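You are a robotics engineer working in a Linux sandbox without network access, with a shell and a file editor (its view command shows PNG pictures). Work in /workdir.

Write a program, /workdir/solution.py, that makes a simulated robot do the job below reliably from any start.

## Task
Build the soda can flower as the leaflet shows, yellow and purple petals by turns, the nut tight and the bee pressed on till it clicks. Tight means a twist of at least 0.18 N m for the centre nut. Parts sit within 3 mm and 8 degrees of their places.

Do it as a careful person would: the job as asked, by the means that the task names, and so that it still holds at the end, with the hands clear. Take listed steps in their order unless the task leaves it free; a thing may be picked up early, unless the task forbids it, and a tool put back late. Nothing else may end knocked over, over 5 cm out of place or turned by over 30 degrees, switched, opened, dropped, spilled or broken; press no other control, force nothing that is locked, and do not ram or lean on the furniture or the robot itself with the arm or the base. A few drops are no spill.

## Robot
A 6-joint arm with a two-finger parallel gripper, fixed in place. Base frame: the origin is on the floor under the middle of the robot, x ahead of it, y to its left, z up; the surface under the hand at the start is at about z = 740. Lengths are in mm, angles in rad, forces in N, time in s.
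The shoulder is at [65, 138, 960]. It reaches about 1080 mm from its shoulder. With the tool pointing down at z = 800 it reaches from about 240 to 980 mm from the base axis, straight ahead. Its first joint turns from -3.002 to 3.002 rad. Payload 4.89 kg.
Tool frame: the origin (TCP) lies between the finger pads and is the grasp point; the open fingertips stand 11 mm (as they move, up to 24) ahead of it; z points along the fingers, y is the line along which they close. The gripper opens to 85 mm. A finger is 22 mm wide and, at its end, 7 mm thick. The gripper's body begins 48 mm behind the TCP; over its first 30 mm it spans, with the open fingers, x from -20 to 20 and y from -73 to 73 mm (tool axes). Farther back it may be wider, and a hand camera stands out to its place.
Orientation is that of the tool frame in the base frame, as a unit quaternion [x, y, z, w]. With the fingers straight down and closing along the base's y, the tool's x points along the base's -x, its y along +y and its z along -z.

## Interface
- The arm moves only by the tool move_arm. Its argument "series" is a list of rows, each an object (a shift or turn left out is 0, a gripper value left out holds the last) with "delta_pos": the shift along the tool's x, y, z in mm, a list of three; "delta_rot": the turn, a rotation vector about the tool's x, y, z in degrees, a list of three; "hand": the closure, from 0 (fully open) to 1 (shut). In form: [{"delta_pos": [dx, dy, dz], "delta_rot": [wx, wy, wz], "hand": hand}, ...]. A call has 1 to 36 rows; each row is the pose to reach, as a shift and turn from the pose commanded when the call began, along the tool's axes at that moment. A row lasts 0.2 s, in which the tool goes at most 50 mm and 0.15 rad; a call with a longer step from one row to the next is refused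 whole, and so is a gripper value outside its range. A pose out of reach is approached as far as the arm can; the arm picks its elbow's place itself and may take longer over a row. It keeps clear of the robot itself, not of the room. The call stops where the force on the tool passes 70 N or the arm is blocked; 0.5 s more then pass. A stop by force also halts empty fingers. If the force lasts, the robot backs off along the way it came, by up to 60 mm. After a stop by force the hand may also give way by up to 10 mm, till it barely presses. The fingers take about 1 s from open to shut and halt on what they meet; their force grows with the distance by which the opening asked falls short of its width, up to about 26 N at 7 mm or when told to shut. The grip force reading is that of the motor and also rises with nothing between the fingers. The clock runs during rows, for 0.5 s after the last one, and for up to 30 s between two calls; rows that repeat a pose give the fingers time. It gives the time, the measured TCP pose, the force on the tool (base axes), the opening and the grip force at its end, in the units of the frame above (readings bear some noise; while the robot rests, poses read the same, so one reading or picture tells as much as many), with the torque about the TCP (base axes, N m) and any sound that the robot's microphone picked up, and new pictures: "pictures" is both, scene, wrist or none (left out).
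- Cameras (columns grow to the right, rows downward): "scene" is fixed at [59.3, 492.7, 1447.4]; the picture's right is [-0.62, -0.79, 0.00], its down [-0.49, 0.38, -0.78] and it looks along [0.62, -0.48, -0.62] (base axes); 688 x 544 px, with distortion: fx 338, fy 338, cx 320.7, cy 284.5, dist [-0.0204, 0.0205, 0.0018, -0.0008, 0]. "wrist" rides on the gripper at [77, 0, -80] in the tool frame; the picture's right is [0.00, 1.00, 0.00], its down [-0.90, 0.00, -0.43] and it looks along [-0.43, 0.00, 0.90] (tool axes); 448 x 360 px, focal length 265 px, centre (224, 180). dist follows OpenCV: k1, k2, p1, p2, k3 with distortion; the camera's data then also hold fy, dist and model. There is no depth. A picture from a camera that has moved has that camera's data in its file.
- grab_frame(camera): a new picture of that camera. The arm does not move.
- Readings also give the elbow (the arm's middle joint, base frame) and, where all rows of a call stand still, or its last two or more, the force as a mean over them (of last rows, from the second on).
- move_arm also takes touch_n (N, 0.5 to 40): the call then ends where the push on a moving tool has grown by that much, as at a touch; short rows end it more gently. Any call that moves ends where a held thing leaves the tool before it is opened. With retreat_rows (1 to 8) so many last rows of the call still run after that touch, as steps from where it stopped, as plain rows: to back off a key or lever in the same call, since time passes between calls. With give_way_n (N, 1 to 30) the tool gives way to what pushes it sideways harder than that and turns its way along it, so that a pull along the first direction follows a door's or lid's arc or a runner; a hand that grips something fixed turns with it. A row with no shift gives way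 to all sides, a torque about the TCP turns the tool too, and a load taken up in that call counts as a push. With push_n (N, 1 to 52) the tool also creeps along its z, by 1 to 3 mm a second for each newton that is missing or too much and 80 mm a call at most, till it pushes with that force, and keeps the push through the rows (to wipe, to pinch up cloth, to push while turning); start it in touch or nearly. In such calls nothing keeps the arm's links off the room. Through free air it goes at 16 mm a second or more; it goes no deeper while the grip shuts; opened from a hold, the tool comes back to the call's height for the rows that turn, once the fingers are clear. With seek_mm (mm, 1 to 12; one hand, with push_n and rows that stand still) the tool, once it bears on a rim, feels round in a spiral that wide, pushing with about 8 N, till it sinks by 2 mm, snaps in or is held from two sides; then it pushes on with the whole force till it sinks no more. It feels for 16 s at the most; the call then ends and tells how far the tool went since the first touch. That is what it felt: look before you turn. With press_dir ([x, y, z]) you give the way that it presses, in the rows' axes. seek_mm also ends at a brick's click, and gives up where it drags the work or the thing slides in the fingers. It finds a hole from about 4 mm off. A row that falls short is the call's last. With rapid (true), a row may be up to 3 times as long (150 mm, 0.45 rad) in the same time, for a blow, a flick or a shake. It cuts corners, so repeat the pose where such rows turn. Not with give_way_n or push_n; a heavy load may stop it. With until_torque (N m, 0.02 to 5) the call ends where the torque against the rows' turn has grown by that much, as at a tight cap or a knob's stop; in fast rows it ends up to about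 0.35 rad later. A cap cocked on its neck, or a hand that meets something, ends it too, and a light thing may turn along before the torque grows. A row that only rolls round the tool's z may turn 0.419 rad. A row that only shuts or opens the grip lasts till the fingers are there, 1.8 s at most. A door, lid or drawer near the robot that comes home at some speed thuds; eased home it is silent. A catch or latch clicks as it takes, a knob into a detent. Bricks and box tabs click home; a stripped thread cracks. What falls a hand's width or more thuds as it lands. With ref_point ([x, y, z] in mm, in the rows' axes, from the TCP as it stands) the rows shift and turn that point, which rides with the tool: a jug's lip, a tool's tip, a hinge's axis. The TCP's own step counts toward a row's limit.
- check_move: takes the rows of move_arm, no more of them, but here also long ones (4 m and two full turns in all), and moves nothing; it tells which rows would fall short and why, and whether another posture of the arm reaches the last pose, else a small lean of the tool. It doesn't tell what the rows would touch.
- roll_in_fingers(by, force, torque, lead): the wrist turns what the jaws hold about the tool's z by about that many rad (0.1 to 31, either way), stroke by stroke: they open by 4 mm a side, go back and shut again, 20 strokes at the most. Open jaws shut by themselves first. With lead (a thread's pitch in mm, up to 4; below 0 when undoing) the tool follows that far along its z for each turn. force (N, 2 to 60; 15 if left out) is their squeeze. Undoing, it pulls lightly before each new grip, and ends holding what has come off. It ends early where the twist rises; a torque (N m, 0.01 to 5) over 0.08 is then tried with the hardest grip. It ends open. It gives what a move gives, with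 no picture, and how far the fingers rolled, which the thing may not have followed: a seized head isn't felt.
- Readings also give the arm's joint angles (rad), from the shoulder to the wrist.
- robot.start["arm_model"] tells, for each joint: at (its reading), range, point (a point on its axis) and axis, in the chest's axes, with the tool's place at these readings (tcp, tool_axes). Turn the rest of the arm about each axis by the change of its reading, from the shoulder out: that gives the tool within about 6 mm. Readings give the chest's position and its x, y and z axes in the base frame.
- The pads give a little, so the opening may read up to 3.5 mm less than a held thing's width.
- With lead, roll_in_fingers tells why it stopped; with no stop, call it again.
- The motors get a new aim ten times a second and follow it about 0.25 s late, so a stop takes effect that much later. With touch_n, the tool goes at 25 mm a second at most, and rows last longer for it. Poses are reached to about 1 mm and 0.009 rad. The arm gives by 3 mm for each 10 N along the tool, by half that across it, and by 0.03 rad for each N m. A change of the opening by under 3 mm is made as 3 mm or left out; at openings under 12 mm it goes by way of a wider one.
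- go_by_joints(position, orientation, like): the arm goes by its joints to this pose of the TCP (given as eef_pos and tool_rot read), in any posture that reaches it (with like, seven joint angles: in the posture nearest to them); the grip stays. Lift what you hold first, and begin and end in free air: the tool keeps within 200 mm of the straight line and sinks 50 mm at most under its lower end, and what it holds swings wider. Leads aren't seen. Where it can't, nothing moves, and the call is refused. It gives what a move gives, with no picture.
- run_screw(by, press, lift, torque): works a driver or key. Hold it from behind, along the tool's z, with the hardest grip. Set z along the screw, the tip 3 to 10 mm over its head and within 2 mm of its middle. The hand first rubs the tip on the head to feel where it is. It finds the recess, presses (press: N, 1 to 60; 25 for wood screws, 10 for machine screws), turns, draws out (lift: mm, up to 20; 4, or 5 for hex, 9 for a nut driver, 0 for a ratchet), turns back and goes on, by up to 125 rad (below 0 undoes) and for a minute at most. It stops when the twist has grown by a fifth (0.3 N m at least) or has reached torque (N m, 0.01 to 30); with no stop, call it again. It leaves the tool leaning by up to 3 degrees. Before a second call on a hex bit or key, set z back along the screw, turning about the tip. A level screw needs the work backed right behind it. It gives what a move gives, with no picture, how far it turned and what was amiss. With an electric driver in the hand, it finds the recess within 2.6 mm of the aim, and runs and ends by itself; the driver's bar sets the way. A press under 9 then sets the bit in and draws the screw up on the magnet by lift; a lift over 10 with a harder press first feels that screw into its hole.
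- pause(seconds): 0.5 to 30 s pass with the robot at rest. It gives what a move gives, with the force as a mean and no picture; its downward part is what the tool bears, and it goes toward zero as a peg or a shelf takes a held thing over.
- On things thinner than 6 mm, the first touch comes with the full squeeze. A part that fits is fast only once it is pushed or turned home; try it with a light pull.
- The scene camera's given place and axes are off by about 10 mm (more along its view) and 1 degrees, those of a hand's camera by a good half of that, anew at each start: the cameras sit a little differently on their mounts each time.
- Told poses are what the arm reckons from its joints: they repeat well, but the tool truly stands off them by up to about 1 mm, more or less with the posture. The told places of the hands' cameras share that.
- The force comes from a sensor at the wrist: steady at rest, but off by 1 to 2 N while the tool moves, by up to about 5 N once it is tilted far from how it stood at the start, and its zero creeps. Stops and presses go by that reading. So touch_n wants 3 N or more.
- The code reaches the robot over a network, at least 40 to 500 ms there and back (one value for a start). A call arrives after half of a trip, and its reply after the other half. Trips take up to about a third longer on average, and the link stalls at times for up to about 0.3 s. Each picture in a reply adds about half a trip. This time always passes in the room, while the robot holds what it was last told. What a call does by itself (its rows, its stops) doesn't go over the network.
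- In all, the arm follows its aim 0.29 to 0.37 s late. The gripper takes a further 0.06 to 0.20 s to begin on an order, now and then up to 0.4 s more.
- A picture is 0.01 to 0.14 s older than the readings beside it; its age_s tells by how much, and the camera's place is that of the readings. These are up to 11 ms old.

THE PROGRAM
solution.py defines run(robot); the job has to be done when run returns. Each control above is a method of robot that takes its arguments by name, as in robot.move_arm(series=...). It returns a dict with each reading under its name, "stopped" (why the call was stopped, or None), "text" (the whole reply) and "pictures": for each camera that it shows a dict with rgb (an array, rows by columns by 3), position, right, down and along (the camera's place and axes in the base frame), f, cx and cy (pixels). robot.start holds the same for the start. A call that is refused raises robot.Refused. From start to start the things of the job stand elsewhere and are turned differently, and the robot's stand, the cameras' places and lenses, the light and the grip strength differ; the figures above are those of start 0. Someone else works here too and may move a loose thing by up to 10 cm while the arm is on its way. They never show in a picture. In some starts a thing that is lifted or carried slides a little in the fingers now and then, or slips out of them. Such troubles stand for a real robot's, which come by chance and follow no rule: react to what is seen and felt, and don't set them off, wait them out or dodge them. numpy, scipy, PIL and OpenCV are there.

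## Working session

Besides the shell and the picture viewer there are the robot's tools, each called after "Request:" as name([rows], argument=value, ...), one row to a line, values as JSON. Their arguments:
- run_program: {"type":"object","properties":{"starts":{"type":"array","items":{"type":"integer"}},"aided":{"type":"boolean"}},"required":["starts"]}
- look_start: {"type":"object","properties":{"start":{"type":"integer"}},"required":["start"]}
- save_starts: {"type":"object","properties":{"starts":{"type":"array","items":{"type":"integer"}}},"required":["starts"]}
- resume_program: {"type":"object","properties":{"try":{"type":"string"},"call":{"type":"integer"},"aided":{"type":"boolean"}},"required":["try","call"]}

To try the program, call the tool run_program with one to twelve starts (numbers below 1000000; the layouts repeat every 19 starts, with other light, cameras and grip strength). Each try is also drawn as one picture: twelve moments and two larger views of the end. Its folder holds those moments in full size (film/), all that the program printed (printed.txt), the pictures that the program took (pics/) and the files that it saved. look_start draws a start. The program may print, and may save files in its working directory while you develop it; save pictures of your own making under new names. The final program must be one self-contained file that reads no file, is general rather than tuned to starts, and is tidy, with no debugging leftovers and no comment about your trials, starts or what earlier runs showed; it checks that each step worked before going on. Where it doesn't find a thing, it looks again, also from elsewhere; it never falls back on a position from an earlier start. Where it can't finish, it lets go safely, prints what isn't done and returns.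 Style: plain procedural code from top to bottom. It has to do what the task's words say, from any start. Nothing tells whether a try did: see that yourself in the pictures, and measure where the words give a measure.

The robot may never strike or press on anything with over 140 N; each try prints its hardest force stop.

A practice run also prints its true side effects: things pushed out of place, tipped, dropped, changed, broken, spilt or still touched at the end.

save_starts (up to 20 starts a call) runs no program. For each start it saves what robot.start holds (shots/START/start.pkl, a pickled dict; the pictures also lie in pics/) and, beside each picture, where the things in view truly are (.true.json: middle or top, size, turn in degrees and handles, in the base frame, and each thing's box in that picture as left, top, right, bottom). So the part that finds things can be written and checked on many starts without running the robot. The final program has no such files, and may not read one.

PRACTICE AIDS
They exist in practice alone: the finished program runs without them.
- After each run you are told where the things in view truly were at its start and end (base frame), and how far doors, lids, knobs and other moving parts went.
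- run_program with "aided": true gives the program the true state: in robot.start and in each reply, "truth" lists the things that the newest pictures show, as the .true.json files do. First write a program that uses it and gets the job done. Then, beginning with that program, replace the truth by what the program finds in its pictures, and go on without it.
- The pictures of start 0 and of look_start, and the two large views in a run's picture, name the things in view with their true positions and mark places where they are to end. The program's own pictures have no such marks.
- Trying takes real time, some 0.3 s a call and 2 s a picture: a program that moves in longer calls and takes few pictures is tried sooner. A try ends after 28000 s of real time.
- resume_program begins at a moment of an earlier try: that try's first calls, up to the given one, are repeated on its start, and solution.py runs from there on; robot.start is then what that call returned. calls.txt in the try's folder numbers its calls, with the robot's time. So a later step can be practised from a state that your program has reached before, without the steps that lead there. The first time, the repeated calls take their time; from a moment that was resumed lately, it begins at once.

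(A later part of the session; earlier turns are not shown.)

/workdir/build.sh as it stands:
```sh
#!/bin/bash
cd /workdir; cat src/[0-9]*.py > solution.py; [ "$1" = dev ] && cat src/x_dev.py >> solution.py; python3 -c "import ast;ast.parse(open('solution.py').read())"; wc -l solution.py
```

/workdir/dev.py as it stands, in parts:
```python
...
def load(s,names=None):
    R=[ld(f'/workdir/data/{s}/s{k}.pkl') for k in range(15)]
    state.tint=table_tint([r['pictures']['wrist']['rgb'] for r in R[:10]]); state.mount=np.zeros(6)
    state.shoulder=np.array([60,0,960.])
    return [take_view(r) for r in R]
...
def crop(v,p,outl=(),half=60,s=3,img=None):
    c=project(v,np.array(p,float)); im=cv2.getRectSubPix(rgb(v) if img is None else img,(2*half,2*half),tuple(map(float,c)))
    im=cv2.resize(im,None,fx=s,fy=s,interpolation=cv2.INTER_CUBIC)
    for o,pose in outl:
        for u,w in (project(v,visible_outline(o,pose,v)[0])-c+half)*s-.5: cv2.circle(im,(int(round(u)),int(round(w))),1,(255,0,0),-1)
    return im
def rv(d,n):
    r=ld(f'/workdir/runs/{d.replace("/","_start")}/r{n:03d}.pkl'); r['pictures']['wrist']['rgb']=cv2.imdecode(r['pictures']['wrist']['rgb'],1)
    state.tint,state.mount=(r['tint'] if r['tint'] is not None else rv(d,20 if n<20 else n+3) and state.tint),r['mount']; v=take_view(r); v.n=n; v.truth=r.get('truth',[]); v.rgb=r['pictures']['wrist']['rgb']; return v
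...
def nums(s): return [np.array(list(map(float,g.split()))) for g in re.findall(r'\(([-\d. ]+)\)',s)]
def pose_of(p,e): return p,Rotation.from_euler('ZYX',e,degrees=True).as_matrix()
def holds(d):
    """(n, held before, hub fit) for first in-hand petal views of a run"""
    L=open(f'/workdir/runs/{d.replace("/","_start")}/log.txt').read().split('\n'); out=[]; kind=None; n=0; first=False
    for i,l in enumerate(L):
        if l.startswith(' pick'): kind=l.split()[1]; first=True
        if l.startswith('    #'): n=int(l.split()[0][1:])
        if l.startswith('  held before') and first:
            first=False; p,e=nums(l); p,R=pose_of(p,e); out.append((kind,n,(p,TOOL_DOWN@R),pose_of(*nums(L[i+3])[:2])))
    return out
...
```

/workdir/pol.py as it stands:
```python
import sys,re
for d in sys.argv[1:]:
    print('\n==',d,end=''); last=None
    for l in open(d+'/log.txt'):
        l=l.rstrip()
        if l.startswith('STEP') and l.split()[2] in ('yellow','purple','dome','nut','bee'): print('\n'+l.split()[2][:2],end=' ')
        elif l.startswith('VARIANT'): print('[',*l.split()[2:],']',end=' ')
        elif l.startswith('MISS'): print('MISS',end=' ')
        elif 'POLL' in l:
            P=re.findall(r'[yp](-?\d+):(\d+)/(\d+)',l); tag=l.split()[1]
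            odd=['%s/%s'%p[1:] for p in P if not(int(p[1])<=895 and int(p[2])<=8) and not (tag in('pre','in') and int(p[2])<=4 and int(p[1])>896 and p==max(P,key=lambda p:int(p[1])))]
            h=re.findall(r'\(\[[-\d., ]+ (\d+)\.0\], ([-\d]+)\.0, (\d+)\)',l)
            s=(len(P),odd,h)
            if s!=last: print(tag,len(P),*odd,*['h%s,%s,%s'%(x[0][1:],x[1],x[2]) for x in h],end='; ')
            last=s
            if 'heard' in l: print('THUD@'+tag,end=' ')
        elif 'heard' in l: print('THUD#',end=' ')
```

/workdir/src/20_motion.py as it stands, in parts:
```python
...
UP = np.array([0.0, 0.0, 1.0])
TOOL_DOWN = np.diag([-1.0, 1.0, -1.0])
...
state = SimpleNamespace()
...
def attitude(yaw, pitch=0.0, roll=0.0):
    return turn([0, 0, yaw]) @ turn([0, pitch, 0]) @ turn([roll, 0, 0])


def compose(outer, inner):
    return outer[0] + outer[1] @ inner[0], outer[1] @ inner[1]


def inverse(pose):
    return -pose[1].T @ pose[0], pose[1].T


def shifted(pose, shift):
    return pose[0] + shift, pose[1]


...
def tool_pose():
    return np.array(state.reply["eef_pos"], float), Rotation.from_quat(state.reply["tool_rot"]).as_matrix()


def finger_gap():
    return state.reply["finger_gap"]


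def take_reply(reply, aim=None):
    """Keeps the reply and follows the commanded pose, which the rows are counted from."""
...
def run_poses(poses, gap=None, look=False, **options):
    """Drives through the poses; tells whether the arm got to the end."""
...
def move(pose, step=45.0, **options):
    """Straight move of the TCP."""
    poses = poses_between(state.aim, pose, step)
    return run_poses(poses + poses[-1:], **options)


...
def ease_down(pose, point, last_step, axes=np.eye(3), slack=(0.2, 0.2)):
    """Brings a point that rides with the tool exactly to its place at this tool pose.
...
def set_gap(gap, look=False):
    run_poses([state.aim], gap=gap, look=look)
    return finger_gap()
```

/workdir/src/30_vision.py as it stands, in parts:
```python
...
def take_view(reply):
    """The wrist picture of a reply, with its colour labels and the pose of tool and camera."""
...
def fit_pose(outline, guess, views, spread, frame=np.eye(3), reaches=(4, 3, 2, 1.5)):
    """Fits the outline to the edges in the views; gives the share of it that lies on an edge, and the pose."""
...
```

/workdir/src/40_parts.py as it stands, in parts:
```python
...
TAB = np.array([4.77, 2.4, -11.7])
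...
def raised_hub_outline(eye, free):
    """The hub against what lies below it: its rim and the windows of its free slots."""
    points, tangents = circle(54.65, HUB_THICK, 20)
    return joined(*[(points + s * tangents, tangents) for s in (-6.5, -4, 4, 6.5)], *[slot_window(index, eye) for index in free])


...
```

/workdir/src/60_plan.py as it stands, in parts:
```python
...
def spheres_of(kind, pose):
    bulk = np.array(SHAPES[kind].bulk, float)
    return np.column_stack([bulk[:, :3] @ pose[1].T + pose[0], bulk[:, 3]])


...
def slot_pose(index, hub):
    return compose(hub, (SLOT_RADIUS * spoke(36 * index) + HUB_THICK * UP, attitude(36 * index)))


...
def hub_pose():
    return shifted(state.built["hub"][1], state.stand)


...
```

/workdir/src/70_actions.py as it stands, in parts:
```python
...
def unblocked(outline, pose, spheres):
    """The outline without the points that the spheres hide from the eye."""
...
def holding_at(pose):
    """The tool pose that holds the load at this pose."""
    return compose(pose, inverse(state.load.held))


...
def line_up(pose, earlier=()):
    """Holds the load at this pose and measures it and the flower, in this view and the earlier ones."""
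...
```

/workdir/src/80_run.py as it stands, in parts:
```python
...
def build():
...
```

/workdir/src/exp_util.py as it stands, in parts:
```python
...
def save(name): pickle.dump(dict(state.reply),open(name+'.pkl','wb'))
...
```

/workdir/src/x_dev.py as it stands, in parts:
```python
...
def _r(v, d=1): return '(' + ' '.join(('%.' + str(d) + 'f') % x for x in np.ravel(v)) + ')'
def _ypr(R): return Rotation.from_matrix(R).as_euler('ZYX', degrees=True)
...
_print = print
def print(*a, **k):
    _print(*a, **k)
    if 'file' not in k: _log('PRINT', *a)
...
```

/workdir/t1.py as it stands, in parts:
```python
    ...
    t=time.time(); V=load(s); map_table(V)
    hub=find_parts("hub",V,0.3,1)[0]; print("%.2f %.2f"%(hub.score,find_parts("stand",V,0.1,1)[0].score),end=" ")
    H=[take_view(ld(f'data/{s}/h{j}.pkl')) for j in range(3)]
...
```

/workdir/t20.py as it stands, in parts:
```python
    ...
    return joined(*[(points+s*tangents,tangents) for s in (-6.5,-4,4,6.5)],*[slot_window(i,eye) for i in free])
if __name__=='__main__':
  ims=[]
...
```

```bash
cd /workdir; python3 pol.py runs/025_start{8,4,44,46} | cut -c1-220; grep -h "held after" runs/025_start8/log.txt | tail -32 | cut -c1-130
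```

```text
== runs/025_start8up 0 h92,-82,0; 
ye [ s8 (-5.13 -0.17 -1.74) ] in 1 h92,-82,0; 
ye [ s4 (-4.89 -0.03 -1.92) ] in 2 h92,-82,0; 
ye [ s0 (-4.98 0.09 -1.10) ] in 3 h92,-82,0; up 3 896/7 h92,-82,0; 
ye [ s2 (-5.00 -0.04 -1.39) ] in 4 896/7 h92,-82,0; 
ye [ s6 (-4.98 -0.38 -0.95) ] in 5 896/7 h92,-82,0; 
pu 
pu 
pu 
pu 
pu 
pu 
pu 
pu 
pu 
== runs/025_start4up 0 h92,101,0; 
ye [ s8 (-4.96 -0.02 -1.82) ] in 1 910/7 h92,101,0; up 1 h92,101,0; 
ye [ s2 (-4.41 -0.12 -2.53) ] in 2 910/7 h92,101,0; up 2 h92,101,0; 
ye [ s6 (-4.69 0.05 -1.86) ] in 3 910/6 h92,101,0; up 3 h92,101,0; 
ye [ s0 (-4.59 -0.02 -1.91) ] in 4 910/7 h92,101,0; up 4 h92,101,0; 
ye [ s4 (-4.63 -0.34 -1.71) ] in 5 910/7 h92,101,0; up 5 h92,101,0; 
pu [ s9 (-4.90 -0.34 -2.08) ] 
pu [ s5 (-4.63 -0.09 -1.64) ] in 5 h92,100,0; 
pu [ s1 (-4.53 0.17 -1.80) ] in 6 909/6 h92,100,0; up 6 h92,101,0; 
pu [ s7 (-4.74 -0.08 -1.39) ] in 7 910/5 h92,101,0; up 7 h92,101,0; 
pu [ s3 (-4.90 -0.23 -2.16) ] 
do 
nu 
be THUD# up 7 h93,100,0; 
== runs/025_start44up 0 h92,24,0; 
ye [ s8 (-3.61 -0.05 -1.87) ] in 1 912/11 h92,23,0; up 1 h92,23,0; 
ye [ s2 (-4.20 0.16 -2.57) ] in 2 912/10 h92,23,0; up 2 h92,23,0; 
ye [ s6 (-4.32 0.15 -2.46) ] in 3 911/11 h92,23,0; up 3 h92,23,0; 
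ye [ s0 (-4.19 -0.21 -2.41) ] in 4 913/13 h92,23,0; up 4 h92,23,0; 
ye [ s4 (-4.37 0.05 -1.76) ] in 5 911/9 h92,23,0; up 5 h92,23,0; 
pu [ s7 (-4.81 -0.03 -2.07) ] 
pu [ s1 (-4.76 0.15 -1.90) ] 
pu [ s5 (-4.32 -0.18 -1.53) ] in 6 912/10 h92,23,0; up 6 h92,23,0; 
pu [ s9 (-4.65 -0.35 -2.64) ] 
pu [ s3 (-4.71 0.10 -1.84) ] in 7 911/10 h92,23,0; THUD# up 5 896/2 896/3 902/23 896/2 h93,31,1; THUD# wait 4 h92,31,0; 
== runs/025_start46up 0 h92,-80,0; 
ye [ s8 (-4.66 -0.03 -0.54) ] in 1 913/11 h92,-80,0; up 1 h92,-80,0; 
ye [ s4 (-4.48 -0.15 -1.54) ] in 2 912/10 h92,-80,0; up 2 h92,-80,0; 
ye [ s0 (-4.19 -0.00 -0.98) ] in 3 915/13 h92,-80,0; up 3 h92,-80,0; 
ye [ s2 (-4.32 -0.03 -0.84) ] in 4 913/10 h92,-80,0; up 4 h92,-80,0; 
ye [ s6 (-4.25 -0.12 -0.59) ] in 5 913/10 h92,-80,0; up 5 h92,-80,0; 
pu 
pu THUD# 
pu [ s9 (-4.61 0.03 -0.71) ] 
pu [ s5 (-4.77 0.05 -1.63) ] 
pu [ s1 (-4.29 -0.24 -0.87) ] in 6 912/10 h92,-80,0; up 6 h92,-80,0; 
pu [ s7 (-4.56 -0.09 -1.27) ] in 7 911/9 h92,-80,0; up 7 h92,-80,0; 
  held after  (-0.2 0.0 29.4)(35.7 0.6 0.5) True 0.70 heel (3.81 -2.73 41.03)
  held after  (0.7 0.1 28.9)(0.0 -0.5 0.0) True 0.83 heel (5.42 0.07 40.64)
  held after  (0.5 -0.0 29.4)(48.4 0.3 -0.1) True 0.73 heel (3.71 -3.63 41.08)
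  held after  (0.4 0.0 28.4)(-0.2 -0.4 -0.3) True 0.80 heel (5.10 0.01 40.15)
  held after  (0.8 0.0 29.3)(60.1 0.1 0.2) True 0.69 heel (3.24 -4.09 41.02)
  held after  (-0.1 -0.0 33.9)(120.6 0.1 0.7) True 0.73 heel (-2.39 -4.21 45.62)
  held after  (0.3 0.1 39.8)(48.0 0.2 0.1) True 0.90 heel (3.56 -3.49 51.49)
  held after  (-0.3 -0.1 30.9)(0.0 0.3 -0.1) True 0.82 heel (4.52 -0.15 42.62)
  held after  (-0.4 -0.1 30.9)(-0.0 0.3 -0.1) True 0.85 heel (4.42 -0.15 42.62)
  held after  (-0.4 -0.1 31.0)(-0.1 0.3 -0.1) True 0.76 heel (4.40 -0.15 42.63)
  held after  (-0.4 0.1 30.5)(-0.3 0.6 0.0) True 0.97 heel (4.54 0.17 42.16)
  held after  (-0.4 0.1 30.5)(-0.5 0.6 0.0) True 0.97 heel (4.46 0.19 42.18)
  held after  (-0.5 0.2 30.6)(-0.4 0.6 0.0) True 0.97 heel (4.41 0.19 42.21)
  held after  (-0.1 0.1 31.1)(-0.3 0.6 0.2) True 0.61 heel (4.77 0.16 42.78)
  held after  (-0.1 0.2 31.2)(-7.1 1.9 -0.0) True 0.55 heel (5.04 0.82 42.70)
  held after  (-0.2 0.2 31.1)(-0.4 0.7 0.1) True 0.48 heel (4.71 0.23 42.75)
  held after  (-0.0 0.0 29.4)(0.0 0.7 -0.0) True 0.88 heel (4.88 -0.00 41.07)
  held after  (-0.1 0.0 29.4)(0.1 0.8 -0.0) True 0.88 heel (4.81 0.01 41.08)
  held after  (-0.2 0.0 29.5)(0.3 0.9 -0.0) True 0.91 heel (4.79 0.00 41.09)
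  held after  (-0.6 -0.3 30.9)(0.0 0.3 -0.2) True 1.00 heel (4.21 -0.29 42.53)
  held after  (-0.7 -0.3 30.9)(0.1 0.3 -0.2) True 1.00 heel (4.14 -0.30 42.57)
  held after  (-0.7 -0.3 30.9)(0.1 0.3 -0.2) True 0.91 heel (4.12 -0.31 42.60)
  held after  (-0.2 0.0 30.2)(0.1 -0.0 0.1) False 0.16 heel (4.60 0.02 41.87)
  held after  (0.5 0.0 30.7)(-0.1 -0.2 0.2) False 0.21 heel (5.21 0.06 42.37)
  held after  (-0.2 0.0 30.4)(0.1 -0.2 0.2) False 0.19 heel (4.48 0.03 42.11)
  held after  (-0.0 0.0 30.6)(0.2 -0.1 -0.0) False 0.22 heel (4.75 -0.02 42.32)
  held after  (0.2 0.0 30.9)(0.1 -0.1 0.1) False 0.15 heel (4.94 0.02 42.66)
  held after  (0.3 0.0 30.3)(0.1 0.2 -0.3) False 0.21 heel (5.15 -0.08 42.01)
  held after  (0.3 0.0 30.8)(-0.1 -0.0 -0.1) False 0.21 heel (5.09 -0.01 42.54)
  held after  (0.1 0.0 30.5)(0.0 0.0 0.2) False 0.28 heel (4.91 0.04 42.18)
  held after  (0.1 0.0 30.7)(-0.0 -0.3 0.2) False 0.30 heel (4.78 0.05 42.44)
```

```bash
cd /workdir && grep -n "VARIANT" runs/025_start44/log.txt | tail -1; n=$(grep -n "VARIANT" runs/025_start44/log.txt | tail -1 | cut -d: -f1); sed -n "$((n-22)),$((n+14))p" runs/025_start44/log.txt | cut -c1-190; grep -B3 "False 0" runs/025_start8/log.txt | grep PIC | head -3; grep -h slots runs/025_start{4,44}/log.txt | tr '\n' ' '
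```

```text
762:VARIANT 2 s3 (-4.71 0.10 -1.84)
    #382 893s move  (656.9 4.4 1010.4) (-46 -7 6) F (0.0 -0.1 -0.3) g 12.8  
    #383 898s move  (604.0 -171.3 969.2) (167 -0 -0) F (-0.1 0.3 0.5) g 12.8  
    #384 900s move  (603.9 -171.2 969.3) (167 -0 -0) F (-0.2 0.3 0.8) g 12.8 PIC 
  held before (-0.2 0.0 30.0)(-0.2 -0.0 0.2)
  held after  (-0.3 0.1 30.1)(-1.1 0.1 0.2) True 0.97 heel (4.50 0.21 41.75)
  track True (647.4 -181.0 878.5)(59.2 0.0 0.0) truth slotted  (648.0 -180.0 892.0) yaw 23.0 tilt 0
    #385 901s move  (605.0 -170.7 965.3) (168 -0 -0) F (-0.2 -0.2 0.3) g 12.8  
    #386 903s move  (605.0 -170.8 965.3) (168 -0 -0) F (0.0 -0.5 0.2) g 12.8 PIC 
  held after  (-0.3 0.1 30.1)(-0.8 -0.0 0.2) True 0.97 heel (4.46 0.19 41.80)
  track True (647.5 -181.0 878.5)(59.2 0.0 0.0) truth slotted  (648.0 -180.0 892.0) yaw 23.0 tilt 0
    #387 904s move  (604.4 -171.4 960.3) (168 -0 -0) F (-0.5 -0.5 0.8) g 12.8  
    #388 906s move  (604.4 -171.4 960.4) (168 -0 -0) F (-0.3 -0.2 0.5) g 12.8 PIC 
  held after  (-0.4 0.1 30.2)(-0.7 -0.1 0.2) True 0.97 heel (4.37 0.18 41.86)
  track True (647.5 -180.9 878.4)(59.2 0.0 0.0) truth slotted  (648.0 -180.0 892.0) yaw 23.0 tilt 0
    #389 908s move  (611.8 -172.9 942.0) (168 -10 -0) F (-0.3 -0.5 -0.1) g 12.8  
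    #390 910s move  (611.8 -172.4 936.2) (168 -10 -0) F (0.0 -0.5 0.1) g 12.8  
    #391 912s move  (611.5 -172.7 935.2) (168 -10 -1) F (0.1 -0.4 0.0) g 12.8  
    #392 914s move  (612.1 -173.2 935.9) (168 -10 -1) F (-0.1 0.2 0.1) g 12.8  
    #393 916s move  (611.7 -172.9 936.0) (168 -10 -0) F (-0.4 -0.4 0.1) g 12.8  
    #394 918s move  (611.5 -172.7 935.4) (168 -10 -0) F (0.2 0.3 0.1) g 12.8  
    #395 920s move  (611.8 -172.7 935.8) (168 -10 -0) F (-0.2 -0.6 0.0) g 12.8  
    #396 921s move  (611.9 -172.7 932.6) (168 -10 -0) F (0.2 0.1 0.4) g 12.8  
VARIANT 2 s3 (-4.71 0.10 -1.84)
   POLL in None y-157:894/5 y58:894/5 y-83:894/4 y131:894/5 y-13:894/5 p167:911/10 p-119:894/4 [([648.0, -180.0, 892.0], 23.0, 0)]
 let_go
    #397 923s move  (612.0 -172.8 932.6) (168 -10 -0) F (0.2 -0.1 0.7) g 18.8   heard: thud, thud
    #398 925s move  (617.3 -173.9 962.3) (168 -10 -0) F (-0.5 -0.6 0.1) g 18.8 PIC 
   POLL up 925.4 y-148:895/2 y67:896/2 y-76:896/3 y164:902/23 p175:896/2 [([647.0, -180.0, 893.0], 31.0, 1)]
 find_flower
    #399 931s move  (640.0 -168.6 984.3) (-60 -6 0) F (-0.2 -0.2 0.4) g 85.2 PIC  heard: thud
    #400 935s move  (636.4 -189.9 984.4) (40 -6 -0) F (-0.1 0.0 -0.4) g 85.2 PIC 
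  track True (648.0 -179.8 878.7)(66.9 0.0 0.0) truth slotted  (648.0 -179.0 892.0) yaw 31.0 tilt 0
  slots y..py.yp..
   POLL wait 934.9 y-152:895/1 y67:894/5 y-77:894/5 p177:894/4 [([648.0, -179.0, 892.0], 31.0, 0)]
PRINT The flower is built.
    #401 937s move  (634.4 -192.0 1014.3) (40 -6 -0) F (-0.4 0.3 -0.4) g 85.2  
    #402 939s move  (634.3 -192.0 1059.9) (40 -6 -0) F (0.1 -0.1 -0.4) g 85.2  
    #272 576s move  (699.8 -157.7 968.7) (-11 -0 -0) F (-0.2 -0.4 -0.1) g 12.8 PIC 
    #291 620s move  (699.3 -158.9 968.8) (-11 0 -0) F (-0.1 -0.8 0.3) g 12.8 PIC 
    #310 664s move  (700.5 -158.6 968.6) (-11 0 0) F (-0.4 0.1 -0.2) g 12.8 PIC 
  slots ..........   slots ........y.   slots ..y.....y.   slots ..y...y.y.   slots y.y...y.y.   slots y.y.y.y.y.   slots y.y.y.y.yp   slots y.y.ypy.yp   slots ypy.ypy.yp   slots ypy.ypypyp   slots ypypypypyp   slots ..........   slots ........y.   slots ..y.....y.   slots ..y...y.y.   slots y.y...y.y.   slots y.y.y.y.y.   slots y.y.y.ypy.   slots ypy.y.ypy.   slots ypy.ypypy.   slots ypy.ypypyp   slots y..py.yp.. 
```

```bash
cd /workdir; tail -12 runs/025_start44/calls.txt | cut -c1-200; cat > solution.py <<'EOF'
import numpy as np
def show(tag,r):
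    T=r.get('truth',[])
    print(tag,r.get('time_s'),r.get('wrist_force'),r.get('finger_gap'),' '.join('%d:%d/%d'%(t['yaw'],t['centre'][2],t['tilt']) for t in T if 'petal' in t['name'] or 'hub' in t['name']),*[l for l in r['text'].split('\n') if l.startswith('heard')])
def run(robot):
    show('start',robot.start)
    show('open',robot.move_arm(series=[{'hand':1-19/85}],pictures='wrist'))
    for k in range(2): show('poll',robot.grab_frame(camera='wrist'))
EOF
```

```text
401 913.7 s move_arm
402 915.7 s move_arm
403 917.6 s move_arm
404 919.7 s move_arm
405 921.1 s move_arm
406 921.5 s grab_frame
407 923.4 s move_arm
408 925.4 s move_arm
409 930.6 s move_arm
410 934.9 s move_arm
411 937.1 s move_arm
412 938.7 s move_arm
```

Request:
resume_program(try="025_start44", call=406, aided=true)

```text
start 44: the program ran to its end; ended at 925 s after 3 calls; force stops 0; side effects: none; picture: runs/026_start44/film.png
truly, at the start (base frame, mm): stem stand middle [648.0, -180.0, 837.0], turned 92.0 degrees; bamboo spacer middle [561.0, -431.0, 748.0], turned -9.0 degrees; collar with leaves middle [722.0, -337.0, 747.0], turned -89.0 degrees; bamboo spacer middle [427.0, -166.0, 748.0], turned -77.0 degrees; collar with leaves middle [856.0, -370.0, 747.0], turned -79.0 degrees; bamboo spacer middle [528.0, -159.0, 748.0], turned -115.0 degrees; five-pointed calyx middle [635.0, -533.0, 748.0], turned -90.0 degrees; slotted hub middle [553.0, -340.0, 753.0], turned -11.0 degrees; can bottom dome middle [436.0, -252.0, 748.0], turned -75.0 degrees; yellow petal middle [558.0, 257.0, 761.0], turned 1.0 degrees; yellow petal middle [559.0, 215.0, 761.0], turned 1.0 degrees; yellow petal middle [560.0, 173.0, 761.0], turned 1.0 degrees; yellow petal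 middle [575.0, -1.0, 743.0], turned 98.0 degrees; yellow petal middle [561.0, 89.0, 761.0], turned 1.0 degrees; purple petal middle [722.0, 270.0, 743.0], turned 173.0 degrees; purple petal middle [679.0, 197.0, 761.0], turned 0.0 degrees
truly, at the end (base frame, mm): stem stand middle [648.0, -179.0, 837.0], turned 92.0 degrees; collar with leaves middle [647.0, -179.0, 814.0], turned -14.0 degrees; bamboo spacer middle [648.0, -179.0, 828.0], turned -49.0 degrees; collar with leaves middle [649.0, -179.0, 842.0], turned 161.0 degrees; bamboo spacer middle [647.0, -179.0, 800.0], turned -95.0 degrees; five-pointed calyx middle [649.0, -182.0, 872.0], turned -81.0 degrees; slotted hub middle [647.0, -179.0, 893.0], turned 26.0 degrees; can bottom dome middle [436.0, -252.0, 748.0], turned -75.0 degrees; yellow petal middle [579.0, -212.0, 896.0], turned -156.0 degrees; yellow petal middle [683.0, -112.0, 894.0], turned 62.0 degrees; yellow petal middle [658.0, -254.0, 896.0], turned -82.0 degrees; yellow petal middle [594.0, -125.0, 894.0], turned 134.0 degrees; purple petal middle [574.0, -168.0, 904.0], turned 171.0 degrees; purple petal middle [570.0, -324.0, 754.0], turned -58.0 degrees; purple petal middle [637.0, -104.0, 893.0], turned 98.0 degrees; purple petal middle [700.0, -234.0, 896.0], turned -46.0 degrees
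start 921.5 [0.3, -0.5, 0.4] 12.8 23:892/0 -157:894/5 58:894/5 -83:894/4 131:894/5 -13:894/5 167:911/10 -119:894/4
open 923.4 [0.2, -0.1, 0.7] 18.8 27:893/1 -156:895/1 63:895/4 -81:895/4 135:896/1 25:775/82 170:897/1 -53:758/91 heard: thud, thud
poll None None None 27:892/0 -153:896/0 62:897/1 -80:894/4 134:894/5 -133:754/90 170:899/5 -58:754/90
poll None None None 26:892/0 -155:895/2 63:896/1 -83:901/6 134:900/5 -133:754/90 170:896/1 -58:754/90
```

```bash
cd /workdir && cat > solution.py <<'EOF'
import numpy as np
def show(tag,r):
    T=r.get('truth',[])
    print(tag,r.get('time_s'),r.get('wrist_force'),r.get('finger_gap'),' '.join('%d:%d/%d'%(t['yaw'],t['centre'][2],t['tilt']) for t in T if 'petal' in t['name'] or 'hub' in t['name']),*[l for l in r['text'].split('\n') if l.startswith('heard')])
def run(robot):
    robot.pause(seconds=1.37)
    show('open',robot.move_arm(series=[{'hand':1-19/85}],pictures='wrist'))
    for k in range(2): show('poll',robot.grab_frame(camera='wrist'))
EOF
```

```text
(no output)
```

Request:
resume_program(try="025_start44", call=406, aided=true)

```text
start 44: the program ran to its end; ended at 927 s after 4 calls; force stops 0; side effects: none; picture: runs/027_start44/film.png
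truly, at the start (base frame, mm): stem stand middle [648.0, -180.0, 837.0], turned 92.0 degrees; bamboo spacer middle [561.0, -431.0, 748.0], turned -9.0 degrees; collar with leaves middle [722.0, -337.0, 747.0], turned -89.0 degrees; bamboo spacer middle [427.0, -166.0, 748.0], turned -77.0 degrees; collar with leaves middle [856.0, -370.0, 747.0], turned -79.0 degrees; bamboo spacer middle [528.0, -159.0, 748.0], turned -115.0 degrees; five-pointed calyx middle [635.0, -533.0, 748.0], turned -90.0 degrees; slotted hub middle [553.0, -340.0, 753.0], turned -11.0 degrees; can bottom dome middle [436.0, -252.0, 748.0], turned -75.0 degrees; yellow petal middle [558.0, 257.0, 761.0], turned 1.0 degrees; yellow petal middle [559.0, 215.0, 761.0], turned 1.0 degrees; yellow petal middle [560.0, 173.0, 761.0], turned 1.0 degrees; yellow petal middle [575.0, -1.0, 743.0], turned 98.0 degrees; yellow petal middle [561.0, 89.0, 761.0], turned 1.0 degrees; purple petal middle [722.0, 270.0, 743.0], turned 173.0 degrees; purple petal middle [679.0, 197.0, 761.0], turned 0.0 degrees
truly, at the end (base frame, mm): stem stand middle [648.0, -179.0, 837.0], turned 92.0 degrees; collar with leaves middle [647.0, -179.0, 814.0], turned -14.0 degrees; bamboo spacer middle [648.0, -179.0, 828.0], turned -49.0 degrees; collar with leaves middle [649.0, -179.0, 842.0], turned 161.0 degrees; bamboo spacer middle [647.0, -179.0, 800.0], turned -95.0 degrees; five-pointed calyx middle [649.0, -183.0, 872.0], turned -81.0 degrees; slotted hub middle [648.0, -179.0, 893.0], turned 24.0 degrees; can bottom dome middle [436.0, -252.0, 748.0], turned -75.0 degrees; yellow petal middle [579.0, -209.0, 896.0], turned -156.0 degrees; yellow petal middle [685.0, -114.0, 896.0], turned 61.0 degrees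; yellow petal middle [654.0, -254.0, 898.0], turned -85.0 degrees; yellow petal middle [598.0, -123.0, 897.0], turned 131.0 degrees; purple petal middle [573.0, -163.0, 894.0], turned 168.0 degrees; purple petal middle [609.0, -245.0, 895.0], turned -120.0 degrees; purple petal middle [640.0, -105.0, 896.0], turned 96.0 degrees; purple petal middle [698.0, -237.0, 895.0], turned -49.0 degrees
open 925.6 [0.1, 0.1, 1.0] 18.8 23:893/0 -156:895/2 59:896/0 -85:900/5 131:893/5 13:911/147 168:894/5 -116:914/24 93:896/1 -50:898/6
poll None None None 24:893/2 -158:900/6 62:896/3 -86:896/1 130:896/2 69:754/179 164:895/1 -119:895/2 96:898/1
poll None None None 24:893/1 -156:898/3 60:896/3 -84:896/1 131:894/6 69:754/179 168:911/12 -121:894/5 96:896/2
```

```bash
cd /workdir && ls runs/025_start44/ck* | tail -2 && cat > src/x_res.py <<'EOF'

def show(tag, r=None):
    r = r or state.robot.r.grab_frame(camera='wrist')
    _print(tag, r.get('wrist_force', ''), ' '.join('%s%d/%d' % ('h%d:' % t['yaw'] if 'hub' in t['name'] else '', t['centre'][2], t['tilt']) for t in r.get('truth', []) if 'petal' in t['name'] or 'hub' in t['name']), *[l for l in r['text'].split('\n') if l.startswith('heard')])
def where(seat):
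    rel = compose(inverse(seat), compose(tool_pose(), state.load.held))
    return _r(rel[0] + rel[1] @ (TAB * (-1, 0, 1)), 2) + _r(_ypr(rel[1]))
def _run(robot):
    import glob
    vars(state).update(_pk.load(open(sorted(glob.glob('/workdir/runs/025_start44/ck*'))[-1], 'rb')))
    state.robot = robot
    take_reply(robot.pause(seconds=0.5))
    part = state.load = state.loose.pop([p.kind for p in state.loose].index('purple'))
    part.held = part.gripped = np.array([-0.2, 0, 30.0]), TOOL_DOWN @ Rotation.from_euler('ZYX', (-0.2, 0, 0.2), degrees=True).as_matrix()
    move(shifted(state.aim, 12 * UP), step=6); show('lifted')
    views = []
    for height in (46, 42, 38):
        views = line_up(shifted(slot_pose(3, hub_pose()), height * UP), views)
    seat = slot_pose(3, hub_pose())
    variant(part, seat)
    _print(where(seat), state.reply['wrist_force']); show('in')
    set_gap(19, look=True); show('open', state.reply); show('poll')
def dip(part, seat, tilt, x, z):
    heel, R = TAB * (-1, 0, 1), attitude(0, -tilt)
    dipped = compose(seat, (np.array([x, 0, z]) - R @ heel, R))
    ease_down(holding_at(dipped), part.held[0] + part.held[1] @ heel, 1.3 - z, seat[1], (0.25, 0.13))
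EOF
cat > res.sh <<'EOF'
#!/bin/bash
cd /workdir; ./build.sh dev >/dev/null; cat src/x_res.py >> solution.py; printf "def variant(part, seat):\n    $1\n" >> solution.py
EOF
chmod +x res.sh; ./res.sh "dip(part, seat, 0, -4.77, -10.2)"
```

```text
runs/025_start44/ck351.pkl
runs/025_start44/ck373.pkl
```

Request:
resume_program(try="025_start44", call=406, aided=true)

```text
start 44: the program ran to its end; ended at 949 s after 18 calls; force stops 0; side effects: flower yellow0 is still touched; flower yellow3 is still touched; picture: runs/028_start44/film.png
truly, at the start (base frame, mm): stem stand middle [648.0, -180.0, 837.0], turned 92.0 degrees; bamboo spacer middle [561.0, -431.0, 748.0], turned -9.0 degrees; collar with leaves middle [722.0, -337.0, 747.0], turned -89.0 degrees; bamboo spacer middle [427.0, -166.0, 748.0], turned -77.0 degrees; collar with leaves middle [856.0, -370.0, 747.0], turned -79.0 degrees; bamboo spacer middle [528.0, -159.0, 748.0], turned -115.0 degrees; five-pointed calyx middle [635.0, -533.0, 748.0], turned -90.0 degrees; slotted hub middle [553.0, -340.0, 753.0], turned -11.0 degrees; can bottom dome middle [436.0, -252.0, 748.0], turned -75.0 degrees; yellow petal middle [558.0, 257.0, 761.0], turned 1.0 degrees; yellow petal middle [559.0, 215.0, 761.0], turned 1.0 degrees; yellow petal middle [560.0, 173.0, 761.0], turned 1.0 degrees; yellow petal middle [575.0, -1.0, 743.0], turned 98.0 degrees; yellow petal middle [561.0, 89.0, 761.0], turned 1.0 degrees; purple petal middle [722.0, 270.0, 743.0], turned 173.0 degrees; purple petal middle [679.0, 197.0, 761.0], turned 0.0 degrees
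truly, at the end (base frame, mm): stem stand middle [648.0, -179.0, 837.0], turned 92.0 degrees; collar with leaves middle [647.0, -179.0, 814.0], turned -14.0 degrees; bamboo spacer middle [648.0, -179.0, 828.0], turned -49.0 degrees; collar with leaves middle [649.0, -179.0, 842.0], turned 161.0 degrees; bamboo spacer middle [647.0, -179.0, 800.0], turned -95.0 degrees; slotted hub middle [648.0, -179.0, 893.0], turned 25.0 degrees; can bottom dome middle [436.0, -252.0, 748.0], turned -75.0 degrees; yellow petal middle [579.0, -212.0, 892.0], turned -156.0 degrees; yellow petal middle [634.0, -98.0, 754.0], turned -112.0 degrees; yellow petal middle [657.0, -255.0, 895.0], turned -83.0 degrees; yellow petal middle [596.0, -123.0, 892.0], turned 133.0 degrees; yellow petal middle [742.0, -87.0, 754.0], turned 110.0 degrees; purple petal middle [573.0, -164.0, 891.0], turned 169.0 degrees; purple petal middle [639.0, -163.0, 907.0], turned 70.0 degrees; purple petal middle [561.0, -80.0, 743.0], turned -32.0 degrees; purple petal middle [700.0, -234.0, 897.0], turned -45.0 degrees
lifted  h23:892/0 894/5 894/5 894/4 894/5 894/5 923/10 894/4 894/4 894/5
(-4.97 0.10 -9.87)(0.2 -0.3 -0.0) [0.2, -0.2, 0.1]
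in  h23:892/0 894/5 894/5 894/4 894/5 894/5 897/0 894/4 894/4 894/5
open [0.2, -0.4, 0.3] h25:893/2 892/7 766/108 895/4 892/8 784/129 892/7 920/90 812/136 897/2 heard: thud, thud, thud
poll  h25:893/2 892/7 895/4 892/7 754/90 891/7 907/92 744/22 897/2 767/17
calls 15 time 947.8
```

```bash
cd /workdir && ls runs/028_start44/pics runs/028_start44/film | tail -32 | tr '\n' ' '; python3 - <<'EOF'
from PIL import Image
import glob
P=sorted(glob.glob('/workdir/runs/028_start44/pics/*wrist.png'))[-3:]
ims=[Image.open(p).crop((124,130,324,330)).resize((600,600),Image.BICUBIC) for p in P]
W=Image.new('RGB',(1800,600)); [W.paste(i,(600*k,0)) for k,i in enumerate(ims)]; W.save('/workdir/v/a.png')
EOF
```

```text
runs/028_start44/film: 00_921s.png 01_921s.png 02_921s.png 03_921s.png 04_921s.png 05_921s.png 06_949s.png 07_949s.png 08_949s.png 09_949s.png 10_949s.png 11_949s.png  runs/028_start44/pics: 461_wrist.json 461_wrist.png 464_wrist.json 464_wrist.png 466_wrist.json 466_wrist.png 468_wrist.json 468_wrist.png 470_wrist.json 470_wrist.png 477_wrist.json 477_wrist.png 478_wrist.json 478_wrist.png 479_wrist.json 479_wrist.png 
```

View /workdir/v/a.png

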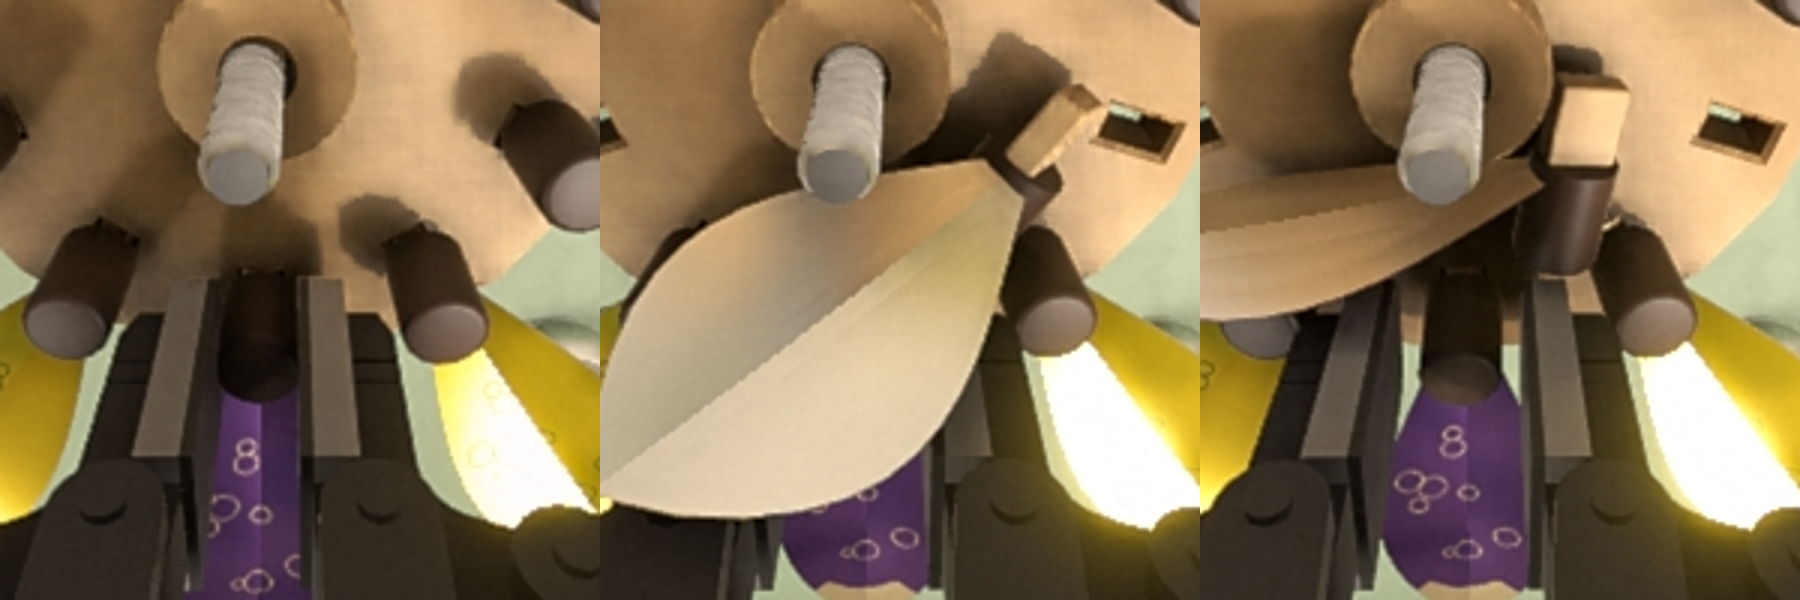

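```bash
cd /workdir && for s in 8 6 12 13 4 15 0 3 16 1; do python3 pol.py runs/022_start$s | awk 'NR==2{printf "%s\n",substr($0,1,22)} /^(ye|pu)/{n++} /THUD|\/[0-9][0-9]/{ if(c<3 && $0 ~ /^(ye|pu)/) {print n": "substr($0,1,200); c++} }'; done
```

```text
== runs/022_start8THUD
6: pu [ s9 (-0.2 -0.3 -2.3) F (0.2 -0.2 0.7) ] in 5 896/3 h93,-82,1; THUD# THUD# up 2 h92,-81,0; THUD@up 
== runs/022_start6THUD
== runs/022_start12
== runs/022_start13THU
4: ye pre 4 h92,-78,0; [ s0 (-0.2 -0.2 -2.1) F (0.6 -0.4 1.2) ] in 4 h92,-78,1; up 4 896/5 h92,-76,0; wait 4 908/12 h92,-75,0; 
9: pu [ s7 (0.1 -0.2 -1.9) F (0.4 -0.1 0.1) ] in 7 h92,-74,1; THUD# up 3 896/3 897/3 h93,-78,1; THUD@up THUD# wait 2 h92,-80,0; 
10: pu pre 3 h92,-80,0; [ s3 (0.1 0.0 -1.4) F (-0.2 0.4 -0.2) ] in 3 896/5 h93,-80,2; THUD# up 2 907/90 h92,-80,0; 
== runs/022_start4
== runs/022_start15
== runs/022_start0
4: ye pre 4 h92,-67,0; [ s0 (-0.0 0.4 -4.8) F (0.2 0.1 0.2) ] in 4 902/1 897/1 924/14 785/154 h92,-66,0; up 3 h92,-66,0; 
10: pu pre 6 h92,-66,0; [ s3 (0.1 -0.3 -5.3) F (-0.2 0.6 0.3) ] in 6 914/20 896/2 902/0 898/3 h92,-65,0; THUD# THUD# up 3 896/3 h93,-51,1; THUD@up THUD# wait 2 h92,-44,0; 
== runs/022_start3
7: pu [ s5 (-0.2 0.2 -11.2) F (-1.2 1.1 0.2) ] in 5 808/19 896/0 908/16 942/61 h92,-36,0; THUD# up 4 915/158 h92,-36,0; 
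8: pu pre 5 915/158 910/1 h92,-36,0; [ s1 (-0.6 0.4 -11.3) F (-0.7 0.6 0.4) ] in 5 896/1 916/158 h92,-37,1; up 5 911/142 h92,-36,0; 
9: pu pre 6 911/142 911/1 h92,-36,0; [ s7 (-0.9 0.4 -10.8) F (-2.3 0.7 0.0) ] in 6 896/1 908/178 h92,-37,1; up 6 907/177 h92,-37,0; 
== runs/022_start16THU
4: ye pre 4 h92,161,0; [ s0 (-0.1 0.1 -10.9) F (1.9 0.2 1.3) ] in 3 896/13 h92,162,0; 
5: ye pre 4 896/13 h92,162,0; [ s4 (-0.5 -0.0 -10.6) F (-0.1 0.1 0.2) ] in 4 896/13 896/3 h92,162,0; up 4 896/13 h92,162,0; 
6: pu [ s9 (-0.3 0.2 -11.3) F (1.7 0.0 1.0) ] in 4 896/5 892/16 h93,162,3; THUD# up 3 h92,161,0; 
== runs/022_start1THUD
4: ye pre 4 h92,111,0; [ s4 (-1.1 0.5 -10.7) F (-2.5 -0.1 1.1) ] in 4 896/3 h93,111,2; THUD# up 3 h92,110,0; THUD@up 
7: pu [ s5 (-0.4 0.1 -10.9) F (-0.6 0.4 -0.4) ] in 4 h92,109,0; THUD# up 3 h92,108,0; 
8: pu pre 4 h92,108,0; [ s1 (-0.3 -0.3 -5.6) F (-1.1 2.0 12.1) ] in 4 890/9 896/7 896/6 h93,109,4; THUD# up 3 h92,110,0; THUD@up 
```

```bash
cd /workdir && cat > t22.py <<'EOF'
from dev import *
def ins(d):
    L=open(f'/workdir/runs/{d.replace("/","_start")}/log.txt').read().split('\n'); out=[]; occ='.'*10; ns=[]
    for l in L:
        if l.startswith('    #'):
            n=int(l.split()[0][1:])
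            if 'PIC' in l: ns.append(n)
        if l.startswith('  slots'): occ=l.split()[1]
        if l.startswith('  track True') and l.count('(')>2: hub=pose_of(*nums(l)[:2])
        if l.startswith('  held after'): p,e=nums(l)[:2]; p,R=pose_of(p,e); held=(p,TOOL_DOWN@R)
        if l.startswith('VARIANT'): out.append(SimpleNamespace(n=n,ns=ns[-3:],occ=occ,hub=hub,held=held,k=int(l.split()[2][1:]),line=l))
    return out
def fit_hub(S,V):
    free=[i for i in range(10) if S.occ[i]=='.']; v=V[-1]
    sph=np.vstack([spheres_of('yellow',compose((v.p,v.R),S.held))]+[spheres_of('yellow',slot_pose(i,S.hub)) for i in range(10) if i not in free]+[[[*(S.hub[0]+20*UP),13]]])
    o=unblocked(lambda eye:raised_hub_outline(eye,free),S.hub,sph)
    return fit_pose(o,S.hub,list(map(without_wood,V)),[1,1,.8,2,2,1.5],reaches=(2,1.5,1.5))
if __name__=='__main__':
  np.set_printoptions(precision=2,suppress=True)
  for d in sys.argv[1:]:
    for S in ins(d):
        s0,a=fit_hub(S,[rv(d,n) for n in S.ns]); s1,b=fit_hub(S,[rv(d,S.n)])
        A=slot_pose(S.k,a); B=slot_pose(S.k,b)
        print(d,S.line[8:],'slot moved',(B[0]-A[0])@A[1],'turn',Rotation.from_matrix(b[1]@a[1].T).as_rotvec(degrees=True)@A[1],'tilt0',Rotation.from_matrix(a[1]@S.hub[1].T).as_rotvec(degrees=True)[:2],'%.2f %.2f'%(s0,s1))
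EOF
python3 t22.py 025/44 025/4; ./res.sh "dip(part, seat, 6, -4.6, -1.2)"
```

```text
025/44 2 s8 (-3.61 -0.05 -1.87) slot moved [ 0.12  0.16 -0.66] turn [-0.03  0.82 -0.07] tilt0 [ 0.05 -0.39] 0.77 0.85
025/44 2 s2 (-4.20 0.16 -2.57) slot moved [-0.31 -0.01 -0.89] turn [-0.09  0.57 -0.12] tilt0 [0.2  0.31] 0.83 0.83
025/44 2 s6 (-4.32 0.15 -2.46) slot moved [ 0.09 -0.03 -0.45] turn [ 0.79  0.84 -0.1 ] tilt0 [-1.09  0.89] 0.81 0.65
025/44 2 s0 (-4.19 -0.21 -2.41) slot moved [ 0.04 -0.69 -0.46] turn [ 0.98 -0.03 -0.33] tilt0 [ 0.19 -0.38] 0.79 0.87
025/44 2 s4 (-4.37 0.05 -1.76) slot moved [-0.09  0.46 -0.19] turn [-0.04  1.03  0.31] tilt0 [-0.52  1.34] 0.79 0.70
025/44 2 s7 (-4.81 -0.03 -2.07) slot moved [ 0.01  0.21 -0.57] turn [0.24 0.51 0.23] tilt0 [-0.83  0.19] 0.82 0.89
025/44 2 s1 (-4.76 0.15 -1.90) slot moved [-0.33 -0.24 -0.38] turn [ 0.01  0.04 -0.28] tilt0 [0.21 0.1 ] 0.83 0.85
025/44 2 s5 (-4.32 -0.18 -1.53) slot moved [ 0.33 -0.19 -0.49] turn [ 0.36  1.07 -0.19] tilt0 [-0.82  1.31] 0.88 0.86
025/44 2 s9 (-4.65 -0.35 -2.64) slot moved [-0.2  -0.09 -0.14] turn [0.16 0.07 0.1 ] tilt0 [-0.2  -0.27] 0.82 0.92
025/44 2 s3 (-4.71 0.10 -1.84) slot moved [ 0.04 -0.04 -0.34] turn [-0.42  0.57 -0.15] tilt0 [-0.13  0.88] 0.82 0.76
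025/4 1 s8 (-4.96 -0.02 -1.82) slot moved [ 0.22  0.49 -0.41] turn [0.3  0.45 0.31] tilt0 [-0.71  0.03] 0.69 0.54
025/4 1 s2 (-4.41 -0.12 -2.53) slot moved [ 0.17 -0.38 -0.39] turn [ 0.11  0.15 -0.27] tilt0 [0.4  0.77] 0.74 0.76
025/4 1 s6 (-4.69 0.05 -1.86) slot moved [ 0.23  0.12 -0.42] turn [1.09 0.83 0.27] tilt0 [-0.62  1.15] 0.67 0.55
025/4 1 s0 (-4.59 -0.02 -1.91) slot moved [-0.    0.05  0.76] turn [-0.5  -0.86  0.06] tilt0 [0.18 0.28] 0.74 0.79
025/4 1 s4 (-4.63 -0.34 -1.71) slot moved [ 0.78  0.26 -1.97] turn [-1.2   3.37 -0.11] tilt0 [-0.58  1.57] 0.63 0.64
025/4 1 s9 (-4.90 -0.34 -2.08) slot moved [-0.23  0.14  0.82] turn [-0.34 -0.53  0.04] tilt0 [0.06 0.51] 0.71 0.77
025/4 1 s5 (-4.63 -0.09 -1.64) slot moved [ 0.32 -0.2  -0.72] turn [ 0.12  1.59 -0.18] tilt0 [-1.11  1.03] 0.73 0.55
025/4 1 s1 (-4.53 0.17 -1.80) slot moved [ 0.35  0.68 -0.77] turn [-1.54  1.42  0.22] tilt0 [1.85 0.92] 0.73 0.56
025/4 1 s7 (-4.74 -0.08 -1.39) slot moved [-0.08  0.33 -0.42] turn [-0.82  0.76  0.05] tilt0 [-0.9  -0.33] 0.75 0.70
025/4 1 s3 (-4.90 -0.23 -2.16) slot moved [ 0.19 -0.   -0.42] turn [-0.07  0.89  0.14] tilt0 [0.62 0.78] 0.81 0.46
```

Request:
resume_program(try="025_start44", call=406, aided=true)

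```text
start 44: the program ran to its end; ended at 942 s after 15 calls; force stops 0; side effects: none; picture: runs/029_start44/film.png
truly, at the start (base frame, mm): stem stand middle [648.0, -180.0, 837.0], turned 92.0 degrees; bamboo spacer middle [561.0, -431.0, 748.0], turned -9.0 degrees; collar with leaves middle [722.0, -337.0, 747.0], turned -89.0 degrees; bamboo spacer middle [427.0, -166.0, 748.0], turned -77.0 degrees; collar with leaves middle [856.0, -370.0, 747.0], turned -79.0 degrees; bamboo spacer middle [528.0, -159.0, 748.0], turned -115.0 degrees; five-pointed calyx middle [635.0, -533.0, 748.0], turned -90.0 degrees; slotted hub middle [553.0, -340.0, 753.0], turned -11.0 degrees; can bottom dome middle [436.0, -252.0, 748.0], turned -75.0 degrees; yellow petal middle [558.0, 257.0, 761.0], turned 1.0 degrees; yellow petal middle [559.0, 215.0, 761.0], turned 1.0 degrees; yellow petal middle [560.0, 173.0, 761.0], turned 1.0 degrees; yellow petal middle [575.0, -1.0, 743.0], turned 98.0 degrees; yellow petal middle [561.0, 89.0, 761.0], turned 1.0 degrees; purple petal middle [722.0, 270.0, 743.0], turned 173.0 degrees; purple petal middle [679.0, 197.0, 761.0], turned 0.0 degrees
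truly, at the end (base frame, mm): stem stand middle [648.0, -179.0, 837.0], turned 92.0 degrees; collar with leaves middle [647.0, -179.0, 814.0], turned -14.0 degrees; bamboo spacer middle [648.0, -179.0, 828.0], turned -49.0 degrees; collar with leaves middle [649.0, -179.0, 842.0], turned 161.0 degrees; bamboo spacer middle [647.0, -179.0, 800.0], turned -95.0 degrees; slotted hub middle [648.0, -180.0, 892.0], turned 23.0 degrees; can bottom dome middle [436.0, -252.0, 748.0], turned -75.0 degrees; yellow petal middle [578.0, -210.0, 894.0], turned -157.0 degrees; yellow petal middle [688.0, -115.0, 894.0], turned 58.0 degrees; yellow petal middle [656.0, -256.0, 894.0], turned -83.0 degrees; yellow petal middle [598.0, -123.0, 894.0], turned 131.0 degrees; yellow petal middle [722.0, -197.0, 894.0], turned -13.0 degrees; purple petal middle [574.0, -163.0, 894.0], turned 168.0 degrees; purple petal middle [610.0, -246.0, 894.0], turned -119.0 degrees; purple petal middle [640.0, -105.0, 894.0], turned 97.0 degrees; purple petal middle [699.0, -237.0, 894.0], turned -48.0 degrees
lifted  h23:892/0 894/5 894/5 894/4 894/5 894/5 923/10 894/4 894/4 894/5
(-4.30 0.05 -1.55)(0.1 -6.2 0.1) [0.1, 0.2, 0.3]
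in  h23:892/0 894/5 894/5 894/4 894/5 894/5 910/6 894/4 894/4 894/5
open [0.2, -0.3, 0.7] h23:892/0 894/5 894/4 894/4 894/5 894/5 894/5 894/4 894/4 894/5
poll  h23:892/0 894/5 894/4 894/4 894/5 894/5 894/5 894/4 894/4 894/5
calls 12 time 941.6
```

```bash
cd /workdir && tail -3 runs/029_start44/calls.txt; ./build.sh dev >/dev/null; cat src/x_res.py >> solution.py; cat >> solution.py <<'EOF'
def _run(robot):
    import glob
    vars(state).update(_pk.load(open(sorted(glob.glob('/workdir/runs/025_start44/ck*'))[-1], 'rb')))
    state.robot = robot
    take_reply(robot.pause(seconds=0.5))
    seat = slot_pose(3, (np.array([647.5, -180.9, 878.4]), attitude(59.2)))
    def at(tilt, tips):
        R = seat[1] @ attitude(0, -tilt) @ TOOL_DOWN
        return seat[0] + tips * UP - 17.7 * np.sin(np.radians(tilt)) * seat[1][:, 0] - 24 * R[:, 2], R
    def snap():
        run_poses([state.aim], look=True); return take_view(state.reply)
    def knobs(v):
        out = []
        for k in (2, 4, 1, 5):
            s = slot_pose(k, (np.array([647.5, -180.9, 878.4]), attitude(59.2)))
            out.append(fit_pose(knob_outline, (s[0], s[1] @ attitude(0, 5)), [v], [2, 2, .01, .01, .01, .01])[1][0] @ seat[1])
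        return np.array(out)[:, :2]
    for tilt, tips, gaps in ((10, 16.7, (22, 25)), (10, 15.2, (22,)), (0, 14, (22,)), (0, 12, (22,)), (0, 10, (22, 25))):
        move(at(tilt, 24)); set_gap(18.5); move(at(tilt, tips), step=2); k0 = knobs(snap()); show('at %s %s' % (tilt, tips), state.reply)
        for g in gaps:
            set_gap(g); k = knobs(snap()); show(' gap %.1f %s' % (finger_gap(), _r(k - k0)), state.reply)
        set_gap(18.5)
    move(at(0, 40))
EOF
```

```text
419 940.0 s grab_frame
420 941.6 s move_arm
421 942.1 s grab_frame
```

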